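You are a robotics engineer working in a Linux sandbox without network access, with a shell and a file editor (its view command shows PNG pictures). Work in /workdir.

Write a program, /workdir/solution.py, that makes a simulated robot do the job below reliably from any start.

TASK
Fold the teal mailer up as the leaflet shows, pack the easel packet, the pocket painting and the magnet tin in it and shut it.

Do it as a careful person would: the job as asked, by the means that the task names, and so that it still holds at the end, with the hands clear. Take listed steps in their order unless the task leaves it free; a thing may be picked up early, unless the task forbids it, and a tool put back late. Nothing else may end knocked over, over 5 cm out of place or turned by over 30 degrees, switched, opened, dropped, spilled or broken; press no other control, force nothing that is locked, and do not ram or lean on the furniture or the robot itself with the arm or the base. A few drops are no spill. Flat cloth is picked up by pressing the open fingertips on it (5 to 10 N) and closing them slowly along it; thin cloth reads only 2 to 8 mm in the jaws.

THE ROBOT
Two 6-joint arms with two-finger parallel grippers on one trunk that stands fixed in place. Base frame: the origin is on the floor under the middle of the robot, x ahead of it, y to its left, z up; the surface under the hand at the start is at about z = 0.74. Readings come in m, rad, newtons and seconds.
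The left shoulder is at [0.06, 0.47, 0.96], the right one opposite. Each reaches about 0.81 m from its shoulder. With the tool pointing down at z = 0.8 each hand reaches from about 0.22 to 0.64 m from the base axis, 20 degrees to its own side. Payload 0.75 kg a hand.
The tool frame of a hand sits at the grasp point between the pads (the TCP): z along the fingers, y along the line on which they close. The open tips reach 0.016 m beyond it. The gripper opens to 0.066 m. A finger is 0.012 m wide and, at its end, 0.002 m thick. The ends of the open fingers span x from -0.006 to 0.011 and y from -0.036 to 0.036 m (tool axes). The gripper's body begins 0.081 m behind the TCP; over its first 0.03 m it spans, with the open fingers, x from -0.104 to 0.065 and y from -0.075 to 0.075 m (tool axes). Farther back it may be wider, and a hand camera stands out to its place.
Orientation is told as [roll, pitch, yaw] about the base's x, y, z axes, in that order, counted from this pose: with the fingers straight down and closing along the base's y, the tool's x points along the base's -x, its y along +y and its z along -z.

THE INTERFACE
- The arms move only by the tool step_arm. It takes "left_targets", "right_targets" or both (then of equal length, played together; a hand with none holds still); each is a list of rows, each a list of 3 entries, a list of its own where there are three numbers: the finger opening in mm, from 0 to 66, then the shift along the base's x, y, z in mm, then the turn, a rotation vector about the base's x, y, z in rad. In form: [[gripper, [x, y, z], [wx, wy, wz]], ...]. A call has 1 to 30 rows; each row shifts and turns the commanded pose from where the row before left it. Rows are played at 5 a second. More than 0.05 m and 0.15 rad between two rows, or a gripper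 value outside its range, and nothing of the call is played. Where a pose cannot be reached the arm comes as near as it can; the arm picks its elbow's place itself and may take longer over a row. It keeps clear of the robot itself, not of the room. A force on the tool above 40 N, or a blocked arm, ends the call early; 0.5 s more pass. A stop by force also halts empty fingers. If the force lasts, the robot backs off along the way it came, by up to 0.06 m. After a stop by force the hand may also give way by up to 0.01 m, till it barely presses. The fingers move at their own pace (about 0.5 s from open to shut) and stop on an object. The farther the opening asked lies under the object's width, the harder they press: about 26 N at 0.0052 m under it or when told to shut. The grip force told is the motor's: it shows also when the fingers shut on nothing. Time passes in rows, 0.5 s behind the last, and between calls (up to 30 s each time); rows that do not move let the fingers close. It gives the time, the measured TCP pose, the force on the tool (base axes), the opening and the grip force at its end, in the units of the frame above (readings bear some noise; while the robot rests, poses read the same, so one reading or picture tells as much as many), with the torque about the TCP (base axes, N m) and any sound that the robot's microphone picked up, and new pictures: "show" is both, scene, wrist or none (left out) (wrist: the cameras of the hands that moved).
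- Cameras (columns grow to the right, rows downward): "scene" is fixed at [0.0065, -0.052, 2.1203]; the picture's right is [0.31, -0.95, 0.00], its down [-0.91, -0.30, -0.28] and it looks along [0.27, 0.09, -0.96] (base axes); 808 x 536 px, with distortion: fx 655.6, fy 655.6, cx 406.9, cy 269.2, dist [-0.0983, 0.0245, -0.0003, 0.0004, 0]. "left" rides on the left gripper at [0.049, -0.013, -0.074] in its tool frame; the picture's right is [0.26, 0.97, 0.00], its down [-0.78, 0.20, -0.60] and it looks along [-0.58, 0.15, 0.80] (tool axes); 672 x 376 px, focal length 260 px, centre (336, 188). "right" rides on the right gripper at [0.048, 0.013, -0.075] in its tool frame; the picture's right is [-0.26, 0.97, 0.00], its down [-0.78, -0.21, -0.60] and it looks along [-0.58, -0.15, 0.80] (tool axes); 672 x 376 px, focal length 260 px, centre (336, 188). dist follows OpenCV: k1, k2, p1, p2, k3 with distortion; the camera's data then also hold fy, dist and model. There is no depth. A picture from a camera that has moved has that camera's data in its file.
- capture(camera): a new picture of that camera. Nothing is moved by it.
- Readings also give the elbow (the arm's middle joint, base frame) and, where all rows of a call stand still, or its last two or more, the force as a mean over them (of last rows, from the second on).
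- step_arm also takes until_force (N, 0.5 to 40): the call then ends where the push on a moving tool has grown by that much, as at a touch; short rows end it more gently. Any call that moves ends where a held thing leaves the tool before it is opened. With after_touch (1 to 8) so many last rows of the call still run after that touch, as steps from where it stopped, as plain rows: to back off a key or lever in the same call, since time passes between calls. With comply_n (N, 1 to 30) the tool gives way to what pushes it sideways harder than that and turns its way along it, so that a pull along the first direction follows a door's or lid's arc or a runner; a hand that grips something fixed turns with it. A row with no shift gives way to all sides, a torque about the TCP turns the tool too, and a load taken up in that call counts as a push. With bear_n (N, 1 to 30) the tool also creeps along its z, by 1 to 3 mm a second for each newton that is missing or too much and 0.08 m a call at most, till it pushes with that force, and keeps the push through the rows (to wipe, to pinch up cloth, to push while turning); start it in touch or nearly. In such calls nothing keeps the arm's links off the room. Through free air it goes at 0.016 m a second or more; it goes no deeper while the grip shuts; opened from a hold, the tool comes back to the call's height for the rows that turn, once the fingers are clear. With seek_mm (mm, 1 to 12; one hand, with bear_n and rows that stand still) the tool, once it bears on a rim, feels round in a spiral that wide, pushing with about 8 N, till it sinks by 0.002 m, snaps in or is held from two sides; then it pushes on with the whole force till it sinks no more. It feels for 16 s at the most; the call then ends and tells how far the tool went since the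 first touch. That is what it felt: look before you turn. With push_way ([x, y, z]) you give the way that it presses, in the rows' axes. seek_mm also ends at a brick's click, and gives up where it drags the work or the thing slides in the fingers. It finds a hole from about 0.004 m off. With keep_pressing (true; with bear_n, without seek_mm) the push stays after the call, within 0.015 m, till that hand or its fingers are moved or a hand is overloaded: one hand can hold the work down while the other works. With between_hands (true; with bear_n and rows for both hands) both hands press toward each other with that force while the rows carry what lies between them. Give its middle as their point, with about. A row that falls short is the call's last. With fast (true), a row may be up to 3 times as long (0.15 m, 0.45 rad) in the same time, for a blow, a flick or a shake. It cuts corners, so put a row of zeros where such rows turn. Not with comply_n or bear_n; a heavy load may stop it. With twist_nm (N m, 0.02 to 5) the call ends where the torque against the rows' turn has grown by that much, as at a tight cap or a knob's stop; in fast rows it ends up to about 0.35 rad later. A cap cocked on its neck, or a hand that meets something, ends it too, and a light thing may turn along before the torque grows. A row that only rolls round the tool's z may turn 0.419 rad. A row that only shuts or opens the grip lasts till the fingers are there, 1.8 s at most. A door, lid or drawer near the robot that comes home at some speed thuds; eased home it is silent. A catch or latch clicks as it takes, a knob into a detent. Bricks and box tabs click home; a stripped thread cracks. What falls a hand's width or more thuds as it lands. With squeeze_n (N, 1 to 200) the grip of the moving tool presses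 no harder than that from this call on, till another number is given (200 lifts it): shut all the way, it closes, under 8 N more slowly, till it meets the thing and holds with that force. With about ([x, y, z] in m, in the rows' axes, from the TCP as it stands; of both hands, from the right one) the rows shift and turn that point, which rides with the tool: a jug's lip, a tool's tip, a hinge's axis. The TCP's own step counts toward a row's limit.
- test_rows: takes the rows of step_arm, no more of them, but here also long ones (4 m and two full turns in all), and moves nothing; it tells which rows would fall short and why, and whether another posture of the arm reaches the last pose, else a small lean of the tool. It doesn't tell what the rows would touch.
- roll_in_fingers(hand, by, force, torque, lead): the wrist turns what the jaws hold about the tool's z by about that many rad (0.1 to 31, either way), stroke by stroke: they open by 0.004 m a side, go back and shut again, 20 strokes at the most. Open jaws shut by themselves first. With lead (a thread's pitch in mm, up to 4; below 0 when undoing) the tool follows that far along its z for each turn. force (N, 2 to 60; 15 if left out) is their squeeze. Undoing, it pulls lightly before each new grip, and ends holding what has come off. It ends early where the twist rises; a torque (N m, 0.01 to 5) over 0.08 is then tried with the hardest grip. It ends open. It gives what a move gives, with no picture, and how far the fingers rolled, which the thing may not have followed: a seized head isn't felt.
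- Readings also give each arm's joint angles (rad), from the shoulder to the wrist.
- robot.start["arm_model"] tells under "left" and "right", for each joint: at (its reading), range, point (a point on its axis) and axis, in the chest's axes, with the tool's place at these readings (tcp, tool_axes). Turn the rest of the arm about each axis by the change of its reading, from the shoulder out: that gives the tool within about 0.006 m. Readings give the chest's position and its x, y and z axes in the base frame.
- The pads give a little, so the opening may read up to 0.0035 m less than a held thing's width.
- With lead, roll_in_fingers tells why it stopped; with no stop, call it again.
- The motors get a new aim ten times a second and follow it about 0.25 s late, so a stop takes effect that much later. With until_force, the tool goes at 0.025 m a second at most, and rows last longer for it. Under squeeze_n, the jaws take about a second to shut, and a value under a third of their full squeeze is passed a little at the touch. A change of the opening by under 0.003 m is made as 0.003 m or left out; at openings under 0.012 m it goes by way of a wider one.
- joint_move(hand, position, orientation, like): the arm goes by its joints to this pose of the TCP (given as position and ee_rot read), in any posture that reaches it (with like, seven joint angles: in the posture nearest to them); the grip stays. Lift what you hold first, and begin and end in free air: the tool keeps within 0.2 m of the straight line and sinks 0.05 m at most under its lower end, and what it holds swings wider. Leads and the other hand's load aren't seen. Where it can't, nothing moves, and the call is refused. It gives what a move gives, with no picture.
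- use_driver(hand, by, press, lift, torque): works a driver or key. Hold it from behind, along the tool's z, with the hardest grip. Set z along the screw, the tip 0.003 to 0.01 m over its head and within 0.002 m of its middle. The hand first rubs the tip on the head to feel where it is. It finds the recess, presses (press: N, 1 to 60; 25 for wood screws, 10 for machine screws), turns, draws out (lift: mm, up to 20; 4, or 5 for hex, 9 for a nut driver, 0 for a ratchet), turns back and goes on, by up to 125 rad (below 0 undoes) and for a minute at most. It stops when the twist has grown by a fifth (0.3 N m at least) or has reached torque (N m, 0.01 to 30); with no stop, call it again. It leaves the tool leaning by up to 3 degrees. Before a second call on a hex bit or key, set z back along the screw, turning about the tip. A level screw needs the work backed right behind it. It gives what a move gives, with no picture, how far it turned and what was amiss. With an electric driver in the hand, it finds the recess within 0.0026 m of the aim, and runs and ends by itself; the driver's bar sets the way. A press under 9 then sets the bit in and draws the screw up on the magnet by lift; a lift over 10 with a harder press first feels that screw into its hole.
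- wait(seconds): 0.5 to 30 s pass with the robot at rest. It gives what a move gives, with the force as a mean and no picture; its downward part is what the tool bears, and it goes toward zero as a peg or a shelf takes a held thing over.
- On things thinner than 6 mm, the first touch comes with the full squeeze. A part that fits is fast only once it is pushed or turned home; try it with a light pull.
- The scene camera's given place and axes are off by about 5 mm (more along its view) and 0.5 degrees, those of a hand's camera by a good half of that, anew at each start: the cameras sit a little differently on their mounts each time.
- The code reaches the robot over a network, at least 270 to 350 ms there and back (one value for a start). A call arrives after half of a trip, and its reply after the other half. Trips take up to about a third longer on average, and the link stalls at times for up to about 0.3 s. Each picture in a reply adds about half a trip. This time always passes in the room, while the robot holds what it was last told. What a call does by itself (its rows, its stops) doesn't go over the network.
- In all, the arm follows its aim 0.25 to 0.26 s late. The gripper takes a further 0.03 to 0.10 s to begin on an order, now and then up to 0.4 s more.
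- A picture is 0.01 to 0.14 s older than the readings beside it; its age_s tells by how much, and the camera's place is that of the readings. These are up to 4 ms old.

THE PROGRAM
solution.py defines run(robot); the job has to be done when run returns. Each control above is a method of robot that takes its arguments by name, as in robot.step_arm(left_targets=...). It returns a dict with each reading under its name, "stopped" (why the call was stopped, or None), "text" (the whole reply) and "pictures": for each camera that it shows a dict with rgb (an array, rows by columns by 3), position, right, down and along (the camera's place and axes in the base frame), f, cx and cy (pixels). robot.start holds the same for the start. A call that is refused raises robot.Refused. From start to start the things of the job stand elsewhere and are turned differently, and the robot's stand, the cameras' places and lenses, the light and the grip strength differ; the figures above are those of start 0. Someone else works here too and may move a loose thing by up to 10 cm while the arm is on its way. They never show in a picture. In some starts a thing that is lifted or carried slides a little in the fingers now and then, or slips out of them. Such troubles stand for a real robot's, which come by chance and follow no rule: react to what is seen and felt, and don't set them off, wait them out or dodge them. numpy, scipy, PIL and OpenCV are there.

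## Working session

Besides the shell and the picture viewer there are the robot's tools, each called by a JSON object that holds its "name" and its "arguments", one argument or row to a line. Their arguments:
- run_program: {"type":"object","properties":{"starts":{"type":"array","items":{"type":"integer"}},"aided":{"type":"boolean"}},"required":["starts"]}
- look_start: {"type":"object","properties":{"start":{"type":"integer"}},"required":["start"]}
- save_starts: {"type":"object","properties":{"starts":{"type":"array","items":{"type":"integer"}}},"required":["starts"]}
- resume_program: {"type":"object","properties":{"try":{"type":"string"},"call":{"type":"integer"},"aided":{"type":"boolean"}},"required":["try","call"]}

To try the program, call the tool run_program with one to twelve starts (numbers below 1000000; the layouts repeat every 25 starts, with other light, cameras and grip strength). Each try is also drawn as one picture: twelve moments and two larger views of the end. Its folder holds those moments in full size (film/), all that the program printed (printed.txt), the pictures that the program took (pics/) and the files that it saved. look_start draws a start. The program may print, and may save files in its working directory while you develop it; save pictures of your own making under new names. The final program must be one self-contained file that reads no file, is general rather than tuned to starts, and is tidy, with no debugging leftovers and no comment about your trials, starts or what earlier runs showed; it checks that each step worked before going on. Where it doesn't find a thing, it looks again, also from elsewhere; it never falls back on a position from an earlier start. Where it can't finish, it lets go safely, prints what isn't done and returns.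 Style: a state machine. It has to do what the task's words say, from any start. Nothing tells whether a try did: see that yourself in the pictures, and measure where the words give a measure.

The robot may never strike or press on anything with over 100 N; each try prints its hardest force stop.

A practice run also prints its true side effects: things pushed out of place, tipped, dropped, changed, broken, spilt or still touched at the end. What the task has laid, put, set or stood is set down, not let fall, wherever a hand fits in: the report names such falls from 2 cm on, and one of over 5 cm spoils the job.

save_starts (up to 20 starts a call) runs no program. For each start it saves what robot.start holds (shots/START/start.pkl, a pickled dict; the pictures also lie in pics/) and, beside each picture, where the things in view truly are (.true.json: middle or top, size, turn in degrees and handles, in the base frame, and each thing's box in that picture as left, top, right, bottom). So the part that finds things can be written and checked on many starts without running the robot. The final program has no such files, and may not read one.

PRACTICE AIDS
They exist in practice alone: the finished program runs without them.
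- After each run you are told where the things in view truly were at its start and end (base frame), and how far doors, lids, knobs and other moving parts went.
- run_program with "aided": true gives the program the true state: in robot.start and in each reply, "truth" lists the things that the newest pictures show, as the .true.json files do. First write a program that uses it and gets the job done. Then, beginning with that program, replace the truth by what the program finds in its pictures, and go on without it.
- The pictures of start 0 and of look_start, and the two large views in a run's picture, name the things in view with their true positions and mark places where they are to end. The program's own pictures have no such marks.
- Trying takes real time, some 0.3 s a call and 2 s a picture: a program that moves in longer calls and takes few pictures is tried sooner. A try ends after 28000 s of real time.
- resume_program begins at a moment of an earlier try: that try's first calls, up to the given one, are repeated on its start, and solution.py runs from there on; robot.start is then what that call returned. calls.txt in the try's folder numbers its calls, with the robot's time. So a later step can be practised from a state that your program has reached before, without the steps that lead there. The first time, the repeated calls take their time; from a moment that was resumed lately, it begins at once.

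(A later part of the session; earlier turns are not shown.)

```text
                                                                                                                                                                                                                                                                                                                                                                                                                                                                                                                                                                                                                                                                                                                                                                                                                                                                                                                                                                                                                                                                                                                                                                                                                                                                                                                                                                                                                                                                                                                                                                                                                                                                                                                                                                                                                                                                                                                                                                                                                                                                                                                                                                                                                                                                                                                                                                                                                           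                                                                                                                                                                       .

start 77: the program ran to its end; ended at 1283 s after 483 calls; force stops 0; side effects: none; picture: runs/073_start77/film.png
truly, at the start (base frame, m): teal mailer middle [0.331, 0.047, 0.75], turned -90.0 degrees; easel packet middle [0.449, -0.26, 0.757], turned 28.0 degrees; teal mailer inside top [0.335, 0.046, 0.752], turned -90.0 degrees; pocket painting middle [0.519, 0.378, 0.757], turned -161.0 degrees; magnet tin middle [0.369, 0.356, 0.757], turned 152.0 degrees; teal mailer right outer wall middle [0.331, -0.076, 0.75], turned to 0.0 degrees (shut 90.0, open 0.0); teal mailer right wall top middle [0.331, -0.114, 0.75], turned to -0.0 degrees (shut 90.0, open 0.0); teal mailer right inner wall middle [0.331, -0.152, 0.75], turned to -0.0 degrees (shut 90.0, open 0.0); teal mailer right back ear middle [0.418, -0.063, 0.75], turned to 0.0 degrees (shut 90.0, open 0.0); teal mailer right front ear middle [0.244, -0.062, 0.75], turned to -0.0 degrees (shut 90.0, open 0.0); teal mailer back wall middle [0.42, 0.046, 0.75], turned to -0.0 degrees (shut 90.0, open 0.0); packing board middle [0.411, 0.046, 0.744], turned -90.0 degrees; teal mailer front wall middle [0.243, 0.047, 0.75], turned to 0.0 degrees (shut 90.0, open 0.0); teal mailer left inner wall middle [0.332, 0.245, 0.75], turned to -0.0 degrees (shut 90.0, open 0.0); teal mailer right lid wing middle [0.506, -0.057, 0.75], turned to 0.0 degrees (shut 90.0, open 0.0); teal mailer left wall top middle [0.332, 0.207, 0.75], turned to -0.0 degrees (shut 90.0, open 0.0)
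truly, at the end (base frame, m): teal mailer right wall top middle [0.371, -0.093, 0.82], turned to 85.8 degrees (shut 90.0, open 0.0); teal mailer left wall top middle [0.356, 0.077, 0.82], turned to 85.2 degrees (shut 90.0, open 0.0); teal mailer right lid wing middle [0.372, -0.085, 0.792], turned to 89.2 degrees (shut 90.0, open 0.0); teal mailer right outer wall middle [0.371, -0.096, 0.785], turned to 89.6 degrees (shut 90.0, open 0.0); teal mailer right inner wall middle [0.371, -0.089, 0.786], turned to 93.6 degrees (shut 90.0, open 0.0); teal mailer left lid wing middle [0.359, 0.069, 0.792], turned to 89.2 degrees (shut 90.0, open 0.0); teal mailer left outer wall middle [0.356, 0.08, 0.785], turned to 89.6 degrees (shut 90.0, open 0.0); teal mailer left inner wall middle [0.356, 0.073, 0.786], turned to 94.2 degrees (shut 90.0, open 0.0); teal mailer lid middle [0.364, -0.008, 0.817], turned to 91.4 degrees (shut 90.0, open 0.0); teal mailer front wall middle [0.309, -0.013, 0.785], turned to 89.3 degrees (shut 90.0, open 0.0); teal mailer tuck flap middle [0.312, -0.013, 0.784], turned to 88.2 degrees (shut 90.0, open 0.0); teal mailer back wall middle [0.417, -0.003, 0.785], turned to 91.1 degrees (shut 90.0, open 0.0); packing board middle [0.413, 0.046, 0.744], turned -90.0 degrees
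truly, parts that move: teal mailer right outer wall turns from 90 (shut) to 0 (open) degrees: 0 at the start, 0 to 90.5 on the way, 89.6 at the end; teal mailer right wall top turns from 90 (shut) to 0 (open) degrees: -0 at the start, -0 to 98.4 on the way, 85.8 at the end; teal mailer right inner wall turns from 90 (shut) to 0 (open) degrees: -0 at the start, -0 to 104.8 on the way, 93.6 at the end; teal mailer right back ear turns from 90 (shut) to 0 (open) degrees: 0 at the start, 0 to 154.8 on the way, 89.5 at the end; teal mailer right front ear turns from 90 (shut) to 0 (open) degrees: -0 at the start, -22.4 to 167.6 on the way, 89.5 at the end; teal mailer back wall turns from 90 (shut) to 0 (open) degrees: -0 at the start, -0 to 91.1 on the way, 91.1 at the end; teal mailer front wall turns from 90 (shut) to 0 (open) degrees: 0 at the start, 0 to 144.7 on the way, 89.3 at the end; teal mailer left inner wall turns from 90 (shut) to 0 (open) degrees: -0 at the start, -0 to 104 on the way, 94.2 at the end
                                                                                                                                                                                                                                                                                                                                                                                                                                                                                                                                                                                                                                                                                                                                                                                                                                                                                                                                                                                                                                                                                                                                                                                                                                                                                                                                                                                                                            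                                                                                                                                                                                                                                                                                                                                                                                                                                                                                                                                                                                                                                                                                                                                                                                                                                                                                                                                                                                                                                                                                                                                                                      .

start 78: the program ran to its end; ended at 1180 s after 438 calls; force stops 0; side effects: none; picture: runs/073_start78/film.png
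truly, at the start (base frame, m): teal mailer middle [0.328, 0.042, 0.75], turned -89.0 degrees; easel packet middle [0.493, -0.237, 0.757], turned 29.0 degrees; teal mailer inside top [0.332, 0.042, 0.752], turned -89.0 degrees; pocket painting middle [0.434, 0.395, 0.757], turned -113.0 degrees; magnet tin middle [0.43, 0.292, 0.757], turned 68.0 degrees; teal mailer right outer wall middle [0.329, -0.081, 0.75], turned to 0.0 degrees (shut 90.0, open 0.0); teal mailer right wall top middle [0.329, -0.119, 0.75], turned to -0.0 degrees (shut 90.0, open 0.0); teal mailer right back ear middle [0.416, -0.066, 0.75], turned to 0.0 degrees (shut 90.0, open 0.0); teal mailer right inner wall middle [0.33, -0.156, 0.75], turned to -0.0 degrees (shut 90.0, open 0.0); teal mailer right front ear middle [0.242, -0.068, 0.75], turned to -0.0 degrees (shut 90.0, open 0.0); teal mailer back wall middle [0.416, 0.043, 0.75], turned to -0.0 degrees (shut 90.0, open 0.0); packing board middle [0.408, 0.043, 0.744], turned -89.0 degrees; teal mailer front wall middle [0.24, 0.041, 0.75], turned to 0.0 degrees (shut 90.0, open 0.0); teal mailer right lid wing middle [0.504, -0.059, 0.75], turned to 0.0 degrees (shut 90.0, open 0.0); teal mailer left inner wall middle [0.326, 0.24, 0.75], turned to -0.0 degrees (shut 90.0, open 0.0); teal mailer left wall top middle [0.326, 0.203, 0.75], turned to -0.0 degrees (shut 90.0, open 0.0)
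truly, at the end (base frame, m): teal mailer right wall top middle [0.377, -0.083, 0.82], turned to 87.5 degrees (shut 90.0, open 0.0); teal mailer left wall top middle [0.363, 0.086, 0.82], turned to 86.8 degrees (shut 90.0, open 0.0); teal mailer right lid wing middle [0.378, -0.075, 0.792], turned to 89.2 degrees (shut 90.0, open 0.0); teal mailer right outer wall middle [0.377, -0.087, 0.785], turned to 89.6 degrees (shut 90.0, open 0.0); teal mailer right inner wall middle [0.376, -0.08, 0.786], turned to 91.9 degrees (shut 90.0, open 0.0); teal mailer left lid wing middle [0.365, 0.079, 0.792], turned to 89.2 degrees (shut 90.0, open 0.0); teal mailer left outer wall middle [0.363, 0.09, 0.785], turned to 89.6 degrees (shut 90.0, open 0.0); teal mailer left inner wall middle [0.363, 0.083, 0.786], turned to 92.6 degrees (shut 90.0, open 0.0); teal mailer lid middle [0.37, 0.002, 0.817], turned to 91.4 degrees (shut 90.0, open 0.0); teal mailer front wall middle [0.316, -0.003, 0.785], turned to 89.3 degrees (shut 90.0, open 0.0); teal mailer tuck flap middle [0.319, -0.003, 0.784], turned to 88.2 degrees (shut 90.0, open 0.0); teal mailer back wall middle [0.423, 0.006, 0.785], turned to 91.1 degrees (shut 90.0, open 0.0); packing board middle [0.409, 0.042, 0.744], turned -89.0 degrees
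truly, parts that move: teal mailer right outer wall turns from 90 (shut) to 0 (open) degrees: 0 at the start, 0 to 90.6 on the way, 89.6 at the end; teal mailer right wall top turns from 90 (shut) to 0 (open) degrees: -0 at the start, -0 to 98.2 on the way, 87.5 at the end; teal mailer right back ear turns from 90 (shut) to 0 (open) degrees: 0 at the start, 0 to 155.7 on the way, 89.5 at the end; teal mailer right inner wall turns from 90 (shut) to 0 (open) degrees: -0 at the start, -0 to 105.1 on the way, 91.9 at the end; teal mailer right front ear turns from 90 (shut) to 0 (open) degrees: -0 at the start, -20.5 to 164.4 on the way, 89.5 at the end; teal mailer back wall turns from 90 (shut) to 0 (open) degrees: -0 at the start, -0.1 to 91.1 on the way, 91.1 at the end; teal mailer front wall turns from 90 (shut) to 0 (open) degrees: 0 at the start, 0 to 144 on the way, 89.3 at the end; teal mailer right lid wing turns from 90 (shut) to 0 (open) degrees: 0 at the start, 0 to 150.7 on the way, 89.2 at the end
                                                                                                                                                                                                                                                                                                                                                                                                                                                                                                                                                                                                                                                                                                                                                                                                                                                                                                                                                                                                                                                                                                                                                                                                                                                                                                                                                                                                                             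                                                                                                                                                                                                                                                                                                                                                                                                                                                                                                                                                                                                                                                                                                                                                                                                                                                                                                                                                                                                                                                                                                                                                                     .

start 79: the program ran to its end; ended at 1526 s after 565 calls; force stops 0; side effects: none; picture: runs/073_start79/film.png
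truly, at the start (base frame, m): teal mailer middle [0.272, 0.058, 0.75], turned -90.0 degrees; easel packet middle [0.423, -0.292, 0.757], turned 98.0 degrees; teal mailer inside top [0.276, 0.058, 0.752], turned -90.0 degrees; pocket painting middle [0.421, 0.414, 0.757], turned -57.0 degrees; magnet tin middle [0.473, 0.247, 0.757], turned 162.0 degrees; teal mailer right outer wall middle [0.273, -0.065, 0.75], turned to -0.0 degrees (shut 90.0, open 0.0); teal mailer right wall top middle [0.273, -0.103, 0.75], turned to -0.0 degrees (shut 90.0, open 0.0); teal mailer right inner wall middle [0.273, -0.14, 0.75], turned to 0.0 degrees (shut 90.0, open 0.0); teal mailer right back ear middle [0.36, -0.05, 0.75], turned to 0.0 degrees (shut 90.0, open 0.0); teal mailer right front ear middle [0.185, -0.051, 0.75], turned to -0.0 degrees (shut 90.0, open 0.0); teal mailer left inner wall middle [0.27, 0.256, 0.75], turned to 0.0 degrees (shut 90.0, open 0.0); teal mailer left back ear middle [0.358, 0.168, 0.75], turned to 0.0 degrees (shut 90.0, open 0.0); teal mailer left wall top middle [0.27, 0.219, 0.75], turned to 0.0 degrees (shut 90.0, open 0.0); teal mailer left lid wing middle [0.446, 0.162, 0.75], turned to 0.0 degrees (shut 90.0, open 0.0); teal mailer left outer wall middle [0.271, 0.181, 0.75], turned to -0.0 degrees (shut 90.0, open 0.0); teal mailer back wall middle [0.36, 0.059, 0.75], turned to -0.0 degrees (shut 90.0, open 0.0)
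truly, at the end (base frame, m): teal mailer right wall top middle [0.37, -0.096, 0.82], turned to 86.8 degrees (shut 90.0, open 0.0); teal mailer left wall top middle [0.358, 0.074, 0.819], turned to 93.3 degrees (shut 90.0, open 0.0); teal mailer right lid wing middle [0.372, -0.088, 0.792], turned to 89.2 degrees (shut 90.0, open 0.0); teal mailer right outer wall middle [0.371, -0.099, 0.785], turned to 89.6 degrees (shut 90.0, open 0.0); teal mailer left lid wing middle [0.36, 0.067, 0.792], turned to 89.1 degrees (shut 90.0, open 0.0); teal mailer left outer wall middle [0.357, 0.078, 0.785], turned to 89.6 degrees (shut 90.0, open 0.0); teal mailer right inner wall middle [0.37, -0.092, 0.786], turned to 92.6 degrees (shut 90.0, open 0.0); teal mailer left inner wall middle [0.358, 0.07, 0.785], turned to 86.1 degrees (shut 90.0, open 0.0); teal mailer lid middle [0.364, -0.011, 0.817], turned to 91.5 degrees (shut 90.0, open 0.0); teal mailer front wall middle [0.31, -0.015, 0.785], turned to 89.3 degrees (shut 90.0, open 0.0); packing board middle [0.354, 0.058, 0.744], turned -89.0 degrees; teal mailer tuck flap middle [0.313, -0.015, 0.784], turned to 88.2 degrees (shut 90.0, open 0.0); teal mailer back wall middle [0.417, -0.007, 0.785], turned to 91.1 degrees (shut 90.0, open 0.0); mailer leaflet middle [0.708, 0.099, 0.873], turned -90.0 degrees
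truly, parts that move: teal mailer right outer wall turns from 90 (shut) to 0 (open) degrees: -0 at the start, -0 to 90.5 on the way, 89.6 at the end; teal mailer right wall top turns from 90 (shut) to 0 (open) degrees: -0 at the start, -0 to 98.3 on the way, 86.8 at the end; teal mailer right inner wall turns from 90 (shut) to 0 (open) degrees: 0 at the start, 0 to 106.9 on the way, 92.6 at the end; teal mailer right back ear turns from 90 (shut) to 0 (open) degrees: 0 at the start, 0 to 156.1 on the way, 89.5 at the end; teal mailer right front ear turns from 90 (shut) to 0 (open) degrees: -0 at the start, -22.9 to 166 on the way, 89.5 at the end; teal mailer left inner wall turns from 90 (shut) to 0 (open) degrees: 0 at the start, 0 to 104.1 on the way, 86.1 at the end; teal mailer left back ear turns from 90 (shut) to 0 (open) degrees: 0 at the start, 0 to 157.2 on the way, 89.5 at the end; teal mailer left wall top turns from 90 (shut) to 0 (open) degrees: 0 at the start, 0 to 99.3 on the way, 93.3 at the end
                                                                                                                                                                                                                                                                                                                                                                                                                                                                                                                                                                                                                                                                                                                                                                                                                                                                                                                                                                                                                                                                                                                                                                                                                                                                                                                                                                                                                         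                                                                                                                                                                                                                                                                                                                                                                                                                                                                                                                                                                                                                                                                                                                                                                                                                                                                                                                                                                                                                                                                                                                                                                         .

start 80: the program ran to its end; ended at 1304 s after 487 calls; force stops 0; side effects: none; picture: runs/073_start80/film.png
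truly, at the start (base frame, m): teal mailer middle [0.327, 0.072, 0.75], turned -90.0 degrees; easel packet middle [0.444, -0.104, 0.757], turned 6.0 degrees; teal mailer inside top [0.331, 0.073, 0.752], turned -90.0 degrees; pocket painting middle [0.562, 0.339, 0.757], turned 31.0 degrees; magnet tin middle [0.419, 0.419, 0.757], turned -1.0 degrees; teal mailer right outer wall middle [0.327, -0.051, 0.75], turned to 0.0 degrees (shut 90.0, open 0.0); teal mailer right back ear middle [0.414, -0.036, 0.75], turned to 0.0 degrees (shut 90.0, open 0.0); teal mailer back wall middle [0.416, 0.073, 0.75], turned to -0.0 degrees (shut 90.0, open 0.0); packing board middle [0.407, 0.073, 0.744], turned -90.0 degrees; teal mailer right wall top middle [0.327, -0.088, 0.75], turned to -0.0 degrees (shut 90.0, open 0.0); teal mailer left inner wall middle [0.327, 0.271, 0.75], turned to -0.0 degrees (shut 90.0, open 0.0); teal mailer right front ear middle [0.24, -0.037, 0.75], turned to -0.0 degrees (shut 90.0, open 0.0); teal mailer front wall middle [0.239, 0.072, 0.75], turned to 0.0 degrees (shut 90.0, open 0.0); teal mailer left wall top middle [0.327, 0.233, 0.75], turned to -0.0 degrees (shut 90.0, open 0.0); teal mailer right inner wall middle [0.327, -0.126, 0.75], turned to -0.0 degrees (shut 90.0, open 0.0); teal mailer left outer wall middle [0.327, 0.196, 0.75], turned to 0.0 degrees (shut 90.0, open 0.0)
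truly, at the end (base frame, m): teal mailer right wall top middle [0.379, -0.091, 0.82], turned to 86.4 degrees (shut 90.0, open 0.0); teal mailer left wall top middle [0.36, 0.079, 0.82], turned to 84.8 degrees (shut 90.0, open 0.0); teal mailer right lid wing middle [0.38, -0.083, 0.792], turned to 89.2 degrees (shut 90.0, open 0.0); teal mailer right outer wall middle [0.379, -0.094, 0.785], turned to 89.6 degrees (shut 90.0, open 0.0); teal mailer right inner wall middle [0.378, -0.087, 0.786], turned to 93.0 degrees (shut 90.0, open 0.0); teal mailer left outer wall middle [0.36, 0.082, 0.785], turned to 89.6 degrees (shut 90.0, open 0.0); teal mailer left lid wing middle [0.363, 0.071, 0.792], turned to 89.2 degrees (shut 90.0, open 0.0); teal mailer left inner wall middle [0.361, 0.075, 0.786], turned to 94.6 degrees (shut 90.0, open 0.0); teal mailer lid middle [0.37, -0.006, 0.817], turned to 91.4 degrees (shut 90.0, open 0.0); teal mailer front wall middle [0.316, -0.012, 0.785], turned to 89.3 degrees (shut 90.0, open 0.0); teal mailer tuck flap middle [0.319, -0.011, 0.784], turned to 88.2 degrees (shut 90.0, open 0.0); packing board middle [0.409, 0.072, 0.744], turned -90.0 degrees; teal mailer back wall middle [0.423, 0.0, 0.785], turned to 91.1 degrees (shut 90.0, open 0.0)
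truly, parts that move: teal mailer right outer wall turns from 90 (shut) to 0 (open) degrees: 0 at the start, 0 to 90.5 on the way, 89.6 at the end; teal mailer right back ear turns from 90 (shut) to 0 (open) degrees: 0 at the start, 0 to 156.8 on the way, 89.5 at the end; teal mailer back wall turns from 90 (shut) to 0 (open) degrees: -0 at the start, -0.2 to 91.1 on the way, 91.1 at the end; teal mailer right wall top turns from 90 (shut) to 0 (open) degrees: -0 at the start, -0.2 to 98 on the way, 86.4 at the end; teal mailer left inner wall turns from 90 (shut) to 0 (open) degrees: -0 at the start, -0 to 109.8 on the way, 94.6 at the end; teal mailer right front ear turns from 90 (shut) to 0 (open) degrees: -0 at the start, -27.5 to 165.8 on the way, 89.5 at the end; teal mailer front wall turns from 90 (shut) to 0 (open) degrees: 0 at the start, 0 to 146.5 on the way, 89.3 at the end; teal mailer left wall top turns from 90 (shut) to 0 (open) degrees: -0 at the start, -0 to 98.2 on the way, 84.8 at the end
                                                                                                                                                                                                                                                                                                                                                                                                                                                                                                                                                                                                                                                                                                                                                                                                                                                                                                                                                                                                                                                                                                                                                                                                                                                                                                                                                                                                                            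                                                                                                                                                                                                                                                                                                                                                                                                                                                                                                                                                                                                                                                                                                                                                                                                                                                                                                                                                                                                                                                                                                                                                                      .

start 81: the program ran to its end; ended at 1163 s after 436 calls; force stops 0; side effects: none; picture: runs/073_start81/film.png
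truly, at the start (base frame, m): teal mailer middle [0.281, -0.047, 0.75], turned -89.0 degrees; easel packet middle [0.31, -0.363, 0.757], turned 64.0 degrees; teal mailer inside top [0.285, -0.047, 0.752], turned -89.0 degrees; pocket painting middle [0.347, 0.314, 0.757], turned -161.0 degrees; magnet tin middle [0.438, 0.247, 0.757], turned 168.0 degrees; teal mailer right back ear middle [0.369, -0.155, 0.75], turned to 0.0 degrees (shut 90.0, open 0.0); teal mailer right wall top middle [0.283, -0.208, 0.75], turned to -0.0 degrees (shut 90.0, open 0.0); teal mailer right outer wall middle [0.283, -0.17, 0.75], turned to 0.0 degrees (shut 90.0, open 0.0); teal mailer right lid wing middle [0.457, -0.147, 0.75], turned to 0.0 degrees (shut 90.0, open 0.0); teal mailer right inner wall middle [0.284, -0.246, 0.75], turned to -0.0 degrees (shut 90.0, open 0.0); teal mailer back wall middle [0.369, -0.046, 0.75], turned to -0.0 degrees (shut 90.0, open 0.0); packing board middle [0.361, -0.046, 0.744], turned -89.0 degrees; teal mailer lid middle [0.456, -0.045, 0.75], turned to -0.0 degrees (shut 90.0, open 0.0); teal mailer right front ear middle [0.195, -0.158, 0.75], turned to -0.0 degrees (shut 90.0, open 0.0); teal mailer left inner wall middle [0.277, 0.151, 0.75], turned to -0.0 degrees (shut 90.0, open 0.0); teal mailer left wall top middle [0.278, 0.113, 0.75], turned to -0.0 degrees (shut 90.0, open 0.0)
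truly, at the end (base frame, m): teal mailer left wall top middle [0.363, 0.076, 0.82], turned to 86.4 degrees (shut 90.0, open 0.0); teal mailer right wall top middle [0.379, -0.094, 0.82], turned to 84.9 degrees (shut 90.0, open 0.0); teal mailer left lid wing middle [0.365, 0.068, 0.792], turned to 89.2 degrees (shut 90.0, open 0.0); teal mailer left outer wall middle [0.362, 0.079, 0.785], turned to 89.6 degrees (shut 90.0, open 0.0); teal mailer right lid wing middle [0.38, -0.086, 0.792], turned to 89.2 degrees (shut 90.0, open 0.0); teal mailer left inner wall middle [0.363, 0.072, 0.786], turned to 93.0 degrees (shut 90.0, open 0.0); teal mailer right outer wall middle [0.379, -0.097, 0.785], turned to 89.6 degrees (shut 90.0, open 0.0); teal mailer right inner wall middle [0.378, -0.09, 0.786], turned to 94.4 degrees (shut 90.0, open 0.0); teal mailer lid middle [0.371, -0.009, 0.817], turned to 91.4 degrees (shut 90.0, open 0.0); teal mailer front wall middle [0.317, -0.014, 0.785], turned to 89.3 degrees (shut 90.0, open 0.0); teal mailer tuck flap middle [0.32, -0.014, 0.784], turned to 88.2 degrees (shut 90.0, open 0.0); packing board middle [0.362, -0.046, 0.744], turned -89.0 degrees; teal mailer back wall middle [0.424, -0.004, 0.785], turned to 91.1 degrees (shut 90.0, open 0.0); mailer leaflet middle [0.728, -0.121, 0.873], turned -88.0 degrees
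truly, parts that move: teal mailer right back ear turns from 90 (shut) to 0 (open) degrees: 0 at the start, 0 to 157.6 on the way, 89.5 at the end; teal mailer right wall top turns from 90 (shut) to 0 (open) degrees: -0 at the start, -0.1 to 93 on the way, 84.9 at the end; teal mailer right outer wall turns from 90 (shut) to 0 (open) degrees: 0 at the start, 0 to 90.6 on the way, 89.6 at the end; teal mailer right lid wing turns from 90 (shut) to 0 (open) degrees: 0 at the start, 0 to 152.5 on the way, 89.2 at the end; teal mailer right inner wall turns from 90 (shut) to 0 (open) degrees: -0 at the start, -0 to 105.1 on the way, 94.4 at the end; teal mailer back wall turns from 90 (shut) to 0 (open) degrees: -0 at the start, -0.1 to 91.1 on the way, 91.1 at the end; teal mailer lid turns from 90 (shut) to 0 (open) degrees: -0 at the start, -2 to 91.5 on the way, 91.4 at the end; teal mailer right front ear turns from 90 (shut) to 0 (open) degrees: -0 at the start, -15 to 166.6 on the way, 89.5 at the end
                                                                                                                                                                                                                                                                                                                                                                                                                                                                                                                                                                                                                                                                                                                                                                                                                                                                                                                                                                                                                                                                                                                                                                                                                                                                                                                                                                                                                                   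                                                                                                                                                                                                                                                                                                                                                                                                                                                                                                                                                                                                                                                                                                                                                                                                                                                                                                                                                                                                                                                                                                                                                               .

start 83: the program ran to its end; ended at 1324 s after 486 calls; force stops 0; side effects: none; picture: runs/073_start83/film.png
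truly, at the start (base frame, m): teal mailer middle [0.273, 0.005, 0.75], turned -90.0 degrees; easel packet middle [0.348, -0.351, 0.757], turned -173.0 degrees; teal mailer inside top [0.277, 0.005, 0.752], turned -90.0 degrees; pocket painting middle [0.345, 0.352, 0.757], turned -26.0 degrees; magnet tin middle [0.501, 0.315, 0.757], turned 59.0 degrees; teal mailer right back ear middle [0.36, -0.104, 0.75], turned to 0.0 degrees (shut 90.0, open 0.0); teal mailer right outer wall middle [0.273, -0.118, 0.75], turned to 0.0 degrees (shut 90.0, open 0.0); teal mailer back wall middle [0.361, 0.005, 0.75], turned to -0.0 degrees (shut 90.0, open 0.0); teal mailer right wall top middle [0.272, -0.155, 0.75], turned to -0.0 degrees (shut 90.0, open 0.0); packing board middle [0.353, 0.005, 0.744], turned -90.0 degrees; teal mailer right lid wing middle [0.448, -0.097, 0.75], turned to 0.0 degrees (shut 90.0, open 0.0); teal mailer right inner wall middle [0.272, -0.193, 0.75], turned to -0.0 degrees (shut 90.0, open 0.0); teal mailer lid middle [0.448, 0.005, 0.75], turned to -0.0 degrees (shut 90.0, open 0.0); teal mailer right front ear middle [0.185, -0.103, 0.75], turned to -0.0 degrees (shut 90.0, open 0.0); teal mailer front wall middle [0.185, 0.006, 0.75], turned to 0.0 degrees (shut 90.0, open 0.0); teal mailer left back ear middle [0.36, 0.114, 0.75], turned to 0.0 degrees (shut 90.0, open 0.0)
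truly, at the end (base frame, m): teal mailer right wall top middle [0.385, -0.098, 0.82], turned to 88.8 degrees (shut 90.0, open 0.0); teal mailer left wall top middle [0.351, 0.069, 0.82], turned to 90.2 degrees (shut 90.0, open 0.0); teal mailer right outer wall middle [0.386, -0.101, 0.785], turned to 89.6 degrees (shut 90.0, open 0.0); teal mailer right lid wing middle [0.385, -0.088, 0.792], turned to 94.3 degrees (shut 90.0, open 0.0); teal mailer right inner wall middle [0.384, -0.094, 0.786], turned to 90.6 degrees (shut 90.0, open 0.0); teal mailer left lid wing middle [0.355, 0.062, 0.792], turned to 89.2 degrees (shut 90.0, open 0.0); teal mailer left outer wall middle [0.351, 0.072, 0.785], turned to 89.6 degrees (shut 90.0, open 0.0); teal mailer left inner wall middle [0.352, 0.065, 0.786], turned to 89.2 degrees (shut 90.0, open 0.0); teal mailer lid middle [0.368, -0.015, 0.817], turned to 91.4 degrees (shut 90.0, open 0.0); teal mailer front wall middle [0.315, -0.025, 0.785], turned to 89.3 degrees (shut 90.0, open 0.0); teal mailer tuck flap middle [0.318, -0.025, 0.784], turned to 88.2 degrees (shut 90.0, open 0.0); teal mailer back wall middle [0.42, -0.004, 0.785], turned to 91.1 degrees (shut 90.0, open 0.0); packing board middle [0.354, 0.005, 0.744], turned -90.0 degrees
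truly, parts that move: teal mailer right back ear turns from 90 (shut) to 0 (open) degrees: 0 at the start, 0 to 159.3 on the way, 89.5 at the end; teal mailer right outer wall turns from 90 (shut) to 0 (open) degrees: 0 at the start, 0 to 90.6 on the way, 89.6 at the end; teal mailer back wall turns from 90 (shut) to 0 (open) degrees: -0 at the start, -0 to 91.1 on the way, 91.1 at the end; teal mailer right wall top turns from 90 (shut) to 0 (open) degrees: -0 at the start, -0.1 to 98.3 on the way, 88.8 at the end; teal mailer right lid wing turns from 90 (shut) to 0 (open) degrees: 0 at the start, 0 to 159.3 on the way, 94.3 at the end; teal mailer right inner wall turns from 90 (shut) to 0 (open) degrees: -0 at the start, -0 to 107.6 on the way, 90.6 at the end; teal mailer lid turns from 90 (shut) to 0 (open) degrees: -0 at the start, -7.7 to 91.5 on the way, 91.4 at the end; teal mailer right front ear turns from 90 (shut) to 0 (open) degrees: -0 at the start, -22.1 to 168.2 on the way, 89.5 at the end
                                                                                                                                                                                                                                                                                                                                                                                                                                                                                                                                                                                                                                                                                                                                                                                                                                                                                                                                                                                                                                                                                                                                                                                                                                                                                                                                                                                                                               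                                                                                                                                                                                                                                                                                                                                                                                                                                                                                                                                                                                                                                                                                                                                                                                                                                                                                                                                                                                                                                                                                                                                                                   .

start 84: the program ran to its end; ended at 1264 s after 483 calls; force stops 0; side effects: none; picture: runs/073_start84/film.png
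truly, at the start (base frame, m): teal mailer middle [0.279, 0.106, 0.75], turned -89.0 degrees; easel packet middle [0.432, -0.111, 0.757], turned -84.0 degrees; teal mailer inside top [0.283, 0.106, 0.752], turned -89.0 degrees; pocket painting middle [0.429, 0.32, 0.757], turned 92.0 degrees; magnet tin middle [0.28, 0.385, 0.757], turned -56.0 degrees; teal mailer right back ear middle [0.369, 0.0, 0.75], turned to 0.0 degrees (shut 90.0, open 0.0); teal mailer right outer wall middle [0.282, -0.017, 0.75], turned to -0.0 degrees (shut 90.0, open 0.0); teal mailer right wall top middle [0.283, -0.055, 0.75], turned to -0.0 degrees (shut 90.0, open 0.0); teal mailer right inner wall middle [0.284, -0.092, 0.75], turned to 0.0 degrees (shut 90.0, open 0.0); teal mailer right lid wing middle [0.457, 0.008, 0.75], turned to 0.0 degrees (shut 90.0, open 0.0); teal mailer back wall middle [0.368, 0.108, 0.75], turned to -0.0 degrees (shut 90.0, open 0.0); packing board middle [0.359, 0.108, 0.744], turned -89.0 degrees; teal mailer right front ear middle [0.195, -0.005, 0.75], turned to -0.0 degrees (shut 90.0, open 0.0); teal mailer lid middle [0.454, 0.111, 0.75], turned to -0.0 degrees (shut 90.0, open 0.0); teal mailer front wall middle [0.191, 0.104, 0.75], turned to 0.0 degrees (shut 90.0, open 0.0); teal mailer left back ear middle [0.363, 0.217, 0.75], turned to 0.0 degrees (shut 90.0, open 0.0)
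truly, at the end (base frame, m): teal mailer left wall top middle [0.342, 0.069, 0.82], turned to 86.4 degrees (shut 90.0, open 0.0); teal mailer right wall top middle [0.371, -0.099, 0.819], turned to 93.3 degrees (shut 90.0, open 0.0); teal mailer left lid wing middle [0.346, 0.061, 0.792], turned to 89.2 degrees (shut 90.0, open 0.0); teal mailer left outer wall middle [0.342, 0.072, 0.785], turned to 89.6 degrees (shut 90.0, open 0.0); teal mailer left inner wall middle [0.343, 0.065, 0.786], turned to 93.0 degrees (shut 90.0, open 0.0); teal mailer right outer wall middle [0.372, -0.103, 0.785], turned to 89.6 degrees (shut 90.0, open 0.0); teal mailer right lid wing middle [0.371, -0.091, 0.792], turned to 89.1 degrees (shut 90.0, open 0.0); teal mailer right inner wall middle [0.37, -0.096, 0.785], turned to 86.1 degrees (shut 90.0, open 0.0); teal mailer lid middle [0.357, -0.015, 0.817], turned to 91.5 degrees (shut 90.0, open 0.0); packing board middle [0.362, 0.108, 0.744], turned -88.0 degrees; teal mailer front wall middle [0.303, -0.024, 0.785], turned to 89.3 degrees (shut 90.0, open 0.0); teal mailer tuck flap middle [0.306, -0.024, 0.784], turned to 88.2 degrees (shut 90.0, open 0.0); teal mailer back wall middle [0.409, -0.006, 0.785], turned to 91.0 degrees (shut 90.0, open 0.0)
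truly, parts that move: teal mailer right back ear turns from 90 (shut) to 0 (open) degrees: 0 at the start, 0 to 157.2 on the way, 89.5 at the end; teal mailer right outer wall turns from 90 (shut) to 0 (open) degrees: -0 at the start, -0 to 90.6 on the way, 89.6 at the end; teal mailer right wall top turns from 90 (shut) to 0 (open) degrees: -0 at the start, -0 to 96.8 on the way, 93.3 at the end; teal mailer right inner wall turns from 90 (shut) to 0 (open) degrees: 0 at the start, 0 to 107.4 on the way, 86.1 at the end; teal mailer right lid wing turns from 90 (shut) to 0 (open) degrees: 0 at the start, 0 to 146.9 on the way, 89.1 at the end; teal mailer back wall turns from 90 (shut) to 0 (open) degrees: -0 at the start, -0 to 91.1 on the way, 91 at the end; teal mailer right front ear turns from 90 (shut) to 0 (open) degrees: -0 at the start, -17.6 to 164.2 on the way, 89.5 at the end; teal mailer lid turns from 90 (shut) to 0 (open) degrees: -0 at the start, -1.7 to 91.5 on the way, 91.5 at the end
                                                                                                                                                                                                                                                                                                                                                                                                                                                                                                                                                                                                                                                                                                                                                                                                                                                                                                                                                                                                                                                                                                                                                                                                                                                                                                                                                                                                                                   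                                                                                                                                                                                                                                                                                                                                                                                                                                                                                                                                                                                                                                                                                                                                                                                                                                                                                                                                                                                                                                                                                                                                                               .

start 85: the program ran to its end; ended at 1115 s after 427 calls; force stops 0; side effects: none; picture: runs/073_start85/film.png
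truly, at the start (base frame, m): teal mailer middle [0.287, -0.002, 0.75], turned -89.0 degrees; easel packet middle [0.396, -0.345, 0.757], turned -47.0 degrees; teal mailer inside top [0.291, -0.001, 0.752], turned -89.0 degrees; pocket painting middle [0.358, 0.333, 0.757], turned 109.0 degrees; magnet tin middle [0.464, 0.336, 0.757], turned -164.0 degrees; teal mailer right back ear middle [0.376, -0.109, 0.75], turned to 0.0 degrees (shut 90.0, open 0.0); teal mailer right outer wall middle [0.289, -0.125, 0.75], turned to 0.0 degrees (shut 90.0, open 0.0); teal mailer back wall middle [0.376, -0.001, 0.75], turned to -0.0 degrees (shut 90.0, open 0.0); packing board middle [0.367, -0.001, 0.744], turned -89.0 degrees; teal mailer right wall top middle [0.289, -0.162, 0.75], turned to -0.0 degrees (shut 90.0, open 0.0); teal mailer right lid wing middle [0.464, -0.102, 0.75], turned to 0.0 degrees (shut 90.0, open 0.0); teal mailer right inner wall middle [0.29, -0.2, 0.75], turned to -0.0 degrees (shut 90.0, open 0.0); teal mailer right front ear middle [0.202, -0.111, 0.75], turned to -0.0 degrees (shut 90.0, open 0.0); teal mailer lid middle [0.463, 0.0, 0.75], turned to -0.0 degrees (shut 90.0, open 0.0); teal mailer front wall middle [0.199, -0.002, 0.75], turned to 0.0 degrees (shut 90.0, open 0.0); teal mailer left inner wall middle [0.285, 0.197, 0.75], turned to -0.0 degrees (shut 90.0, open 0.0)
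truly, at the end (base frame, m): teal mailer left wall top middle [0.359, 0.072, 0.819], turned to 93.0 degrees (shut 90.0, open 0.0); teal mailer right wall top middle [0.377, -0.097, 0.819], turned to 92.2 degrees (shut 90.0, open 0.0); teal mailer left lid wing middle [0.362, 0.064, 0.792], turned to 89.1 degrees (shut 90.0, open 0.0); teal mailer left outer wall middle [0.359, 0.075, 0.785], turned to 89.6 degrees (shut 90.0, open 0.0); teal mailer right lid wing middle [0.378, -0.089, 0.792], turned to 89.1 degrees (shut 90.0, open 0.0); teal mailer right outer wall middle [0.378, -0.101, 0.785], turned to 89.6 degrees (shut 90.0, open 0.0); teal mailer left inner wall middle [0.36, 0.068, 0.785], turned to 86.4 degrees (shut 90.0, open 0.0); teal mailer right inner wall middle [0.377, -0.094, 0.785], turned to 87.2 degrees (shut 90.0, open 0.0); teal mailer lid middle [0.369, -0.013, 0.817], turned to 91.5 degrees (shut 90.0, open 0.0); teal mailer front wall middle [0.314, -0.018, 0.785], turned to 89.3 degrees (shut 90.0, open 0.0); teal mailer tuck flap middle [0.317, -0.018, 0.784], turned to 88.2 degrees (shut 90.0, open 0.0); teal mailer back wall middle [0.421, -0.007, 0.785], turned to 91.1 degrees (shut 90.0, open 0.0); packing board middle [0.369, -0.001, 0.744], turned -89.0 degrees
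truly, parts that move: teal mailer right back ear turns from 90 (shut) to 0 (open) degrees: 0 at the start, 0 to 158.9 on the way, 89.5 at the end; teal mailer right outer wall turns from 90 (shut) to 0 (open) degrees: 0 at the start, 0 to 90.5 on the way, 89.6 at the end; teal mailer back wall turns from 90 (shut) to 0 (open) degrees: -0 at the start, -0 to 91.1 on the way, 91.1 at the end; teal mailer right wall top turns from 90 (shut) to 0 (open) degrees: -0 at the start, -0 to 98.4 on the way, 92.2 at the end; teal mailer right lid wing turns from 90 (shut) to 0 (open) degrees: 0 at the start, 0 to 146.7 on the way, 89.1 at the end; teal mailer right inner wall turns from 90 (shut) to 0 (open) degrees: -0 at the start, -0 to 103.2 on the way, 87.2 at the end; teal mailer right front ear turns from 90 (shut) to 0 (open) degrees: -0 at the start, -23.4 to 167.3 on the way, 89.5 at the end; teal mailer lid turns from 90 (shut) to 0 (open) degrees: -0 at the start, -1.9 to 91.5 on the way, 91.5 at the end
                                                                                                                                                                                                                                                                                                                                                                                                                                                                                                                                                                                                                                                                                                                                                                                                                                                                                                                                                                                                                                                                                                                                                                                                                                                                                                                                                                                                                                 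                                                                                                                                                                                                                                                                                                                                                                                                                                                                                                                                                                                                                                                                                                                                                                                                                                                                                                                                                                                                                                                                                                                                                                 .

start 86: the program ran to its end; ended at 1268 s after 493 calls; force stops 0; side effects: none; picture: runs/073_start86/film.png
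truly, at the start (base frame, m): teal mailer middle [0.284, -0.074, 0.75], turned -90.0 degrees; easel packet middle [0.367, -0.404, 0.757], turned 14.0 degrees; teal mailer inside top [0.288, -0.074, 0.752], turned -90.0 degrees; pocket painting middle [0.401, 0.131, 0.757], turned -164.0 degrees; magnet tin middle [0.366, 0.283, 0.757], turned -64.0 degrees; teal mailer left wall top middle [0.285, 0.087, 0.75], turned to -0.0 degrees (shut 90.0, open 0.0); teal mailer left inner wall middle [0.285, 0.124, 0.75], turned to -0.0 degrees (shut 90.0, open 0.0); teal mailer left back ear middle [0.371, 0.035, 0.75], turned to 0.0 degrees (shut 90.0, open 0.0); teal mailer left outer wall middle [0.284, 0.049, 0.75], turned to 0.0 degrees (shut 90.0, open 0.0); teal mailer left lid wing middle [0.459, 0.028, 0.75], turned to 0.0 degrees (shut 90.0, open 0.0); teal mailer left front ear middle [0.197, 0.036, 0.75], turned to -0.0 degrees (shut 90.0, open 0.0); teal mailer back wall middle [0.372, -0.074, 0.75], turned to -0.0 degrees (shut 90.0, open 0.0); packing board middle [0.364, -0.074, 0.744], turned -90.0 degrees; teal mailer lid middle [0.459, -0.075, 0.75], turned to -0.0 degrees (shut 90.0, open 0.0); teal mailer front wall middle [0.195, -0.073, 0.75], turned to 0.0 degrees (shut 90.0, open 0.0); teal mailer right back ear middle [0.37, -0.183, 0.75], turned to 0.0 degrees (shut 90.0, open 0.0)
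truly, at the end (base frame, m): teal mailer middle [0.319, -0.069, 0.75], turned -46.0 degrees; easel packet middle [0.324, -0.073, 0.792], turned -48.0 degrees; pocket painting middle [0.323, -0.073, 0.76], turned 45.0 degrees; magnet tin middle [0.328, -0.068, 0.776], turned -124.0 degrees; teal mailer right lid wing middle [0.388, -0.114, 0.866], turned to 83.6 degrees (shut 90.0, open 0.0); teal mailer right wall top middle [0.378, -0.131, 0.819], turned to 92.4 degrees (shut 90.0, open 0.0); teal mailer right outer wall middle [0.38, -0.133, 0.785], turned to 89.6 degrees (shut 90.0, open 0.0); teal mailer right inner wall middle [0.375, -0.128, 0.785], turned to 87.0 degrees (shut 90.0, open 0.0); teal mailer tuck flap middle [0.321, -0.067, 0.929], turned to 64.6 degrees (shut 90.0, open 0.0); teal mailer lid middle [0.351, -0.039, 0.871], turned to 11.6 degrees (shut 90.0, open 0.0); teal mailer front wall middle [0.28, -0.107, 0.785], turned to 90.4 degrees (shut 90.0, open 0.0); teal mailer left lid wing middle [0.278, 0.001, 0.866], turned to 84.3 degrees (shut 90.0, open 0.0); packing board middle [0.365, -0.075, 0.744], turned -90.0 degrees; teal mailer left back ear middle [0.282, 0.013, 0.784], turned to 89.5 degrees (shut 90.0, open 0.0); teal mailer back wall middle [0.358, -0.032, 0.785], turned to 89.9 degrees (shut 90.0, open 0.0); teal mailer left wall top middle [0.26, -0.008, 0.819], turned to 93.0 degrees (shut 90.0, open 0.0)
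truly, parts that move: teal mailer left wall top turns from 90 (shut) to 0 (open) degrees: -0 at the start, -0.3 to 98.2 on the way, 93 at the end; teal mailer left inner wall turns from 90 (shut) to 0 (open) degrees: -0 at the start, -0.1 to 103 on the way, 86.4 at the end; teal mailer left back ear turns from 90 (shut) to 0 (open) degrees: 0 at the start, 0 to 154.9 on the way, 89.5 at the end; teal mailer left outer wall turns from 90 (shut) to 0 (open) degrees: 0 at the start, 0 to 90.4 on the way, 89.6 at the end; teal mailer left lid wing turns from 90 (shut) to 0 (open) degrees: 0 at the start, 0 to 146 on the way, 84.3 at the end; teal mailer left front ear turns from 90 (shut) to 0 (open) degrees: -0 at the start, -23.2 to 162 on the way, 89.5 at the end; teal mailer back wall turns from 90 (shut) to 0 (open) degrees: -0 at the start, -0 to 91.1 on the way, 89.9 at the end; teal mailer lid turns from 90 (shut) to 0 (open) degrees: -0 at the start, -2.1 to 25.5 on the way, 11.6 at the end
                                                                                                                                                                                                                                                                                                                                                                                                                                                                                                                                                                                                                                                                                                                                                                                                                                                                                                                                                                                                                                                                                                                                                                                                                                                                                                                                                                                                                                           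                                                                                                                                                                                                                                                                                                                                                                                                                                                                                                                                                                                                                                                                                                                                                                                                                                                                                                                                                                                                                                                                                                                                                       .

start 97: the program ran to its end; ended at 1286 s after 485 calls; force stops 0; side effects: none; picture: runs/073_start97/film.png
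truly, at the start (base frame, m): teal mailer middle [0.333, -0.018, 0.75], turned -90.0 degrees; easel packet middle [0.39, -0.38, 0.757], turned 93.0 degrees; teal mailer inside top [0.337, -0.018, 0.752], turned -90.0 degrees; pocket painting middle [0.419, 0.272, 0.757], turned -141.0 degrees; magnet tin middle [0.556, 0.252, 0.757], turned -159.0 degrees; teal mailer left back ear middle [0.419, 0.091, 0.75], turned to 0.0 degrees (shut 90.0, open 0.0); teal mailer left wall top middle [0.332, 0.143, 0.75], turned to -0.0 degrees (shut 90.0, open 0.0); teal mailer left outer wall middle [0.332, 0.105, 0.75], turned to 0.0 degrees (shut 90.0, open 0.0); teal mailer left inner wall middle [0.331, 0.18, 0.75], turned to -0.0 degrees (shut 90.0, open 0.0); teal mailer left lid wing middle [0.507, 0.086, 0.75], turned to 0.0 degrees (shut 90.0, open 0.0); teal mailer right outer wall middle [0.334, -0.141, 0.75], turned to 0.0 degrees (shut 90.0, open 0.0); teal mailer right wall top middle [0.334, -0.179, 0.75], turned to -0.0 degrees (shut 90.0, open 0.0); teal mailer left front ear middle [0.245, 0.09, 0.75], turned to -0.0 degrees (shut 90.0, open 0.0); teal mailer right front ear middle [0.247, -0.128, 0.75], turned to -0.0 degrees (shut 90.0, open 0.0); teal mailer back wall middle [0.422, -0.017, 0.75], turned to -0.0 degrees (shut 90.0, open 0.0); teal mailer right inner wall middle [0.335, -0.216, 0.75], turned to -0.0 degrees (shut 90.0, open 0.0)
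truly, at the end (base frame, m): teal mailer right wall top middle [0.376, -0.082, 0.82], turned to 86.8 degrees (shut 90.0, open 0.0); teal mailer left wall top middle [0.369, 0.089, 0.82], turned to 84.9 degrees (shut 90.0, open 0.0); teal mailer right lid wing middle [0.378, -0.074, 0.792], turned to 89.2 degrees (shut 90.0, open 0.0); teal mailer right outer wall middle [0.376, -0.085, 0.785], turned to 89.6 degrees (shut 90.0, open 0.0); teal mailer left outer wall middle [0.369, 0.092, 0.785], turned to 89.6 degrees (shut 90.0, open 0.0); teal mailer left lid wing middle [0.371, 0.081, 0.792], turned to 89.2 degrees (shut 90.0, open 0.0); teal mailer right inner wall middle [0.376, -0.078, 0.786], turned to 92.6 degrees (shut 90.0, open 0.0); teal mailer left inner wall middle [0.369, 0.085, 0.786], turned to 94.5 degrees (shut 90.0, open 0.0); teal mailer lid middle [0.373, 0.003, 0.817], turned to 91.5 degrees (shut 90.0, open 0.0); teal mailer front wall middle [0.318, 0.001, 0.785], turned to 89.3 degrees (shut 90.0, open 0.0); teal mailer tuck flap middle [0.321, 0.001, 0.784], turned to 88.1 degrees (shut 90.0, open 0.0); teal mailer back wall middle [0.426, 0.006, 0.785], turned to 91.0 degrees (shut 90.0, open 0.0); packing board middle [0.415, -0.018, 0.744], turned -90.0 degrees
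truly, parts that move: teal mailer left back ear turns from 90 (shut) to 0 (open) degrees: 0 at the start, 0 to 154.4 on the way, 89.5 at the end; teal mailer left wall top turns from 90 (shut) to 0 (open) degrees: -0 at the start, -0.3 to 98.2 on the way, 84.9 at the end; teal mailer left outer wall turns from 90 (shut) to 0 (open) degrees: 0 at the start, 0 to 90.4 on the way, 89.6 at the end; teal mailer left inner wall turns from 90 (shut) to 0 (open) degrees: -0 at the start, -0 to 105 on the way, 94.5 at the end; teal mailer left lid wing turns from 90 (shut) to 0 (open) degrees: 0 at the start, 0 to 148 on the way, 89.2 at the end; teal mailer right outer wall turns from 90 (shut) to 0 (open) degrees: 0 at the start, 0 to 90.7 on the way, 89.6 at the end; teal mailer right wall top turns from 90 (shut) to 0 (open) degrees: -0 at the start, -0 to 98.2 on the way, 86.8 at the end; teal mailer left front ear turns from 90 (shut) to 0 (open) degrees: -0 at the start, -21.9 to 162 on the way, 89.5 at the end
                                                                                                                                                                                                                                                                                                                                                                                                                                                                                                                                                                                                                                                                                                                                                                                                                                                                                                                                                                                                                                                                                                                                                                                                                                                                                                                                                                                                                             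                                                                                                                                                                                                                                                                                                                                                                                                                                                                                                                                                                                                                                                                                                                                                                                                                                                                                                                                                                                                                                                                                                                                                                     .
```

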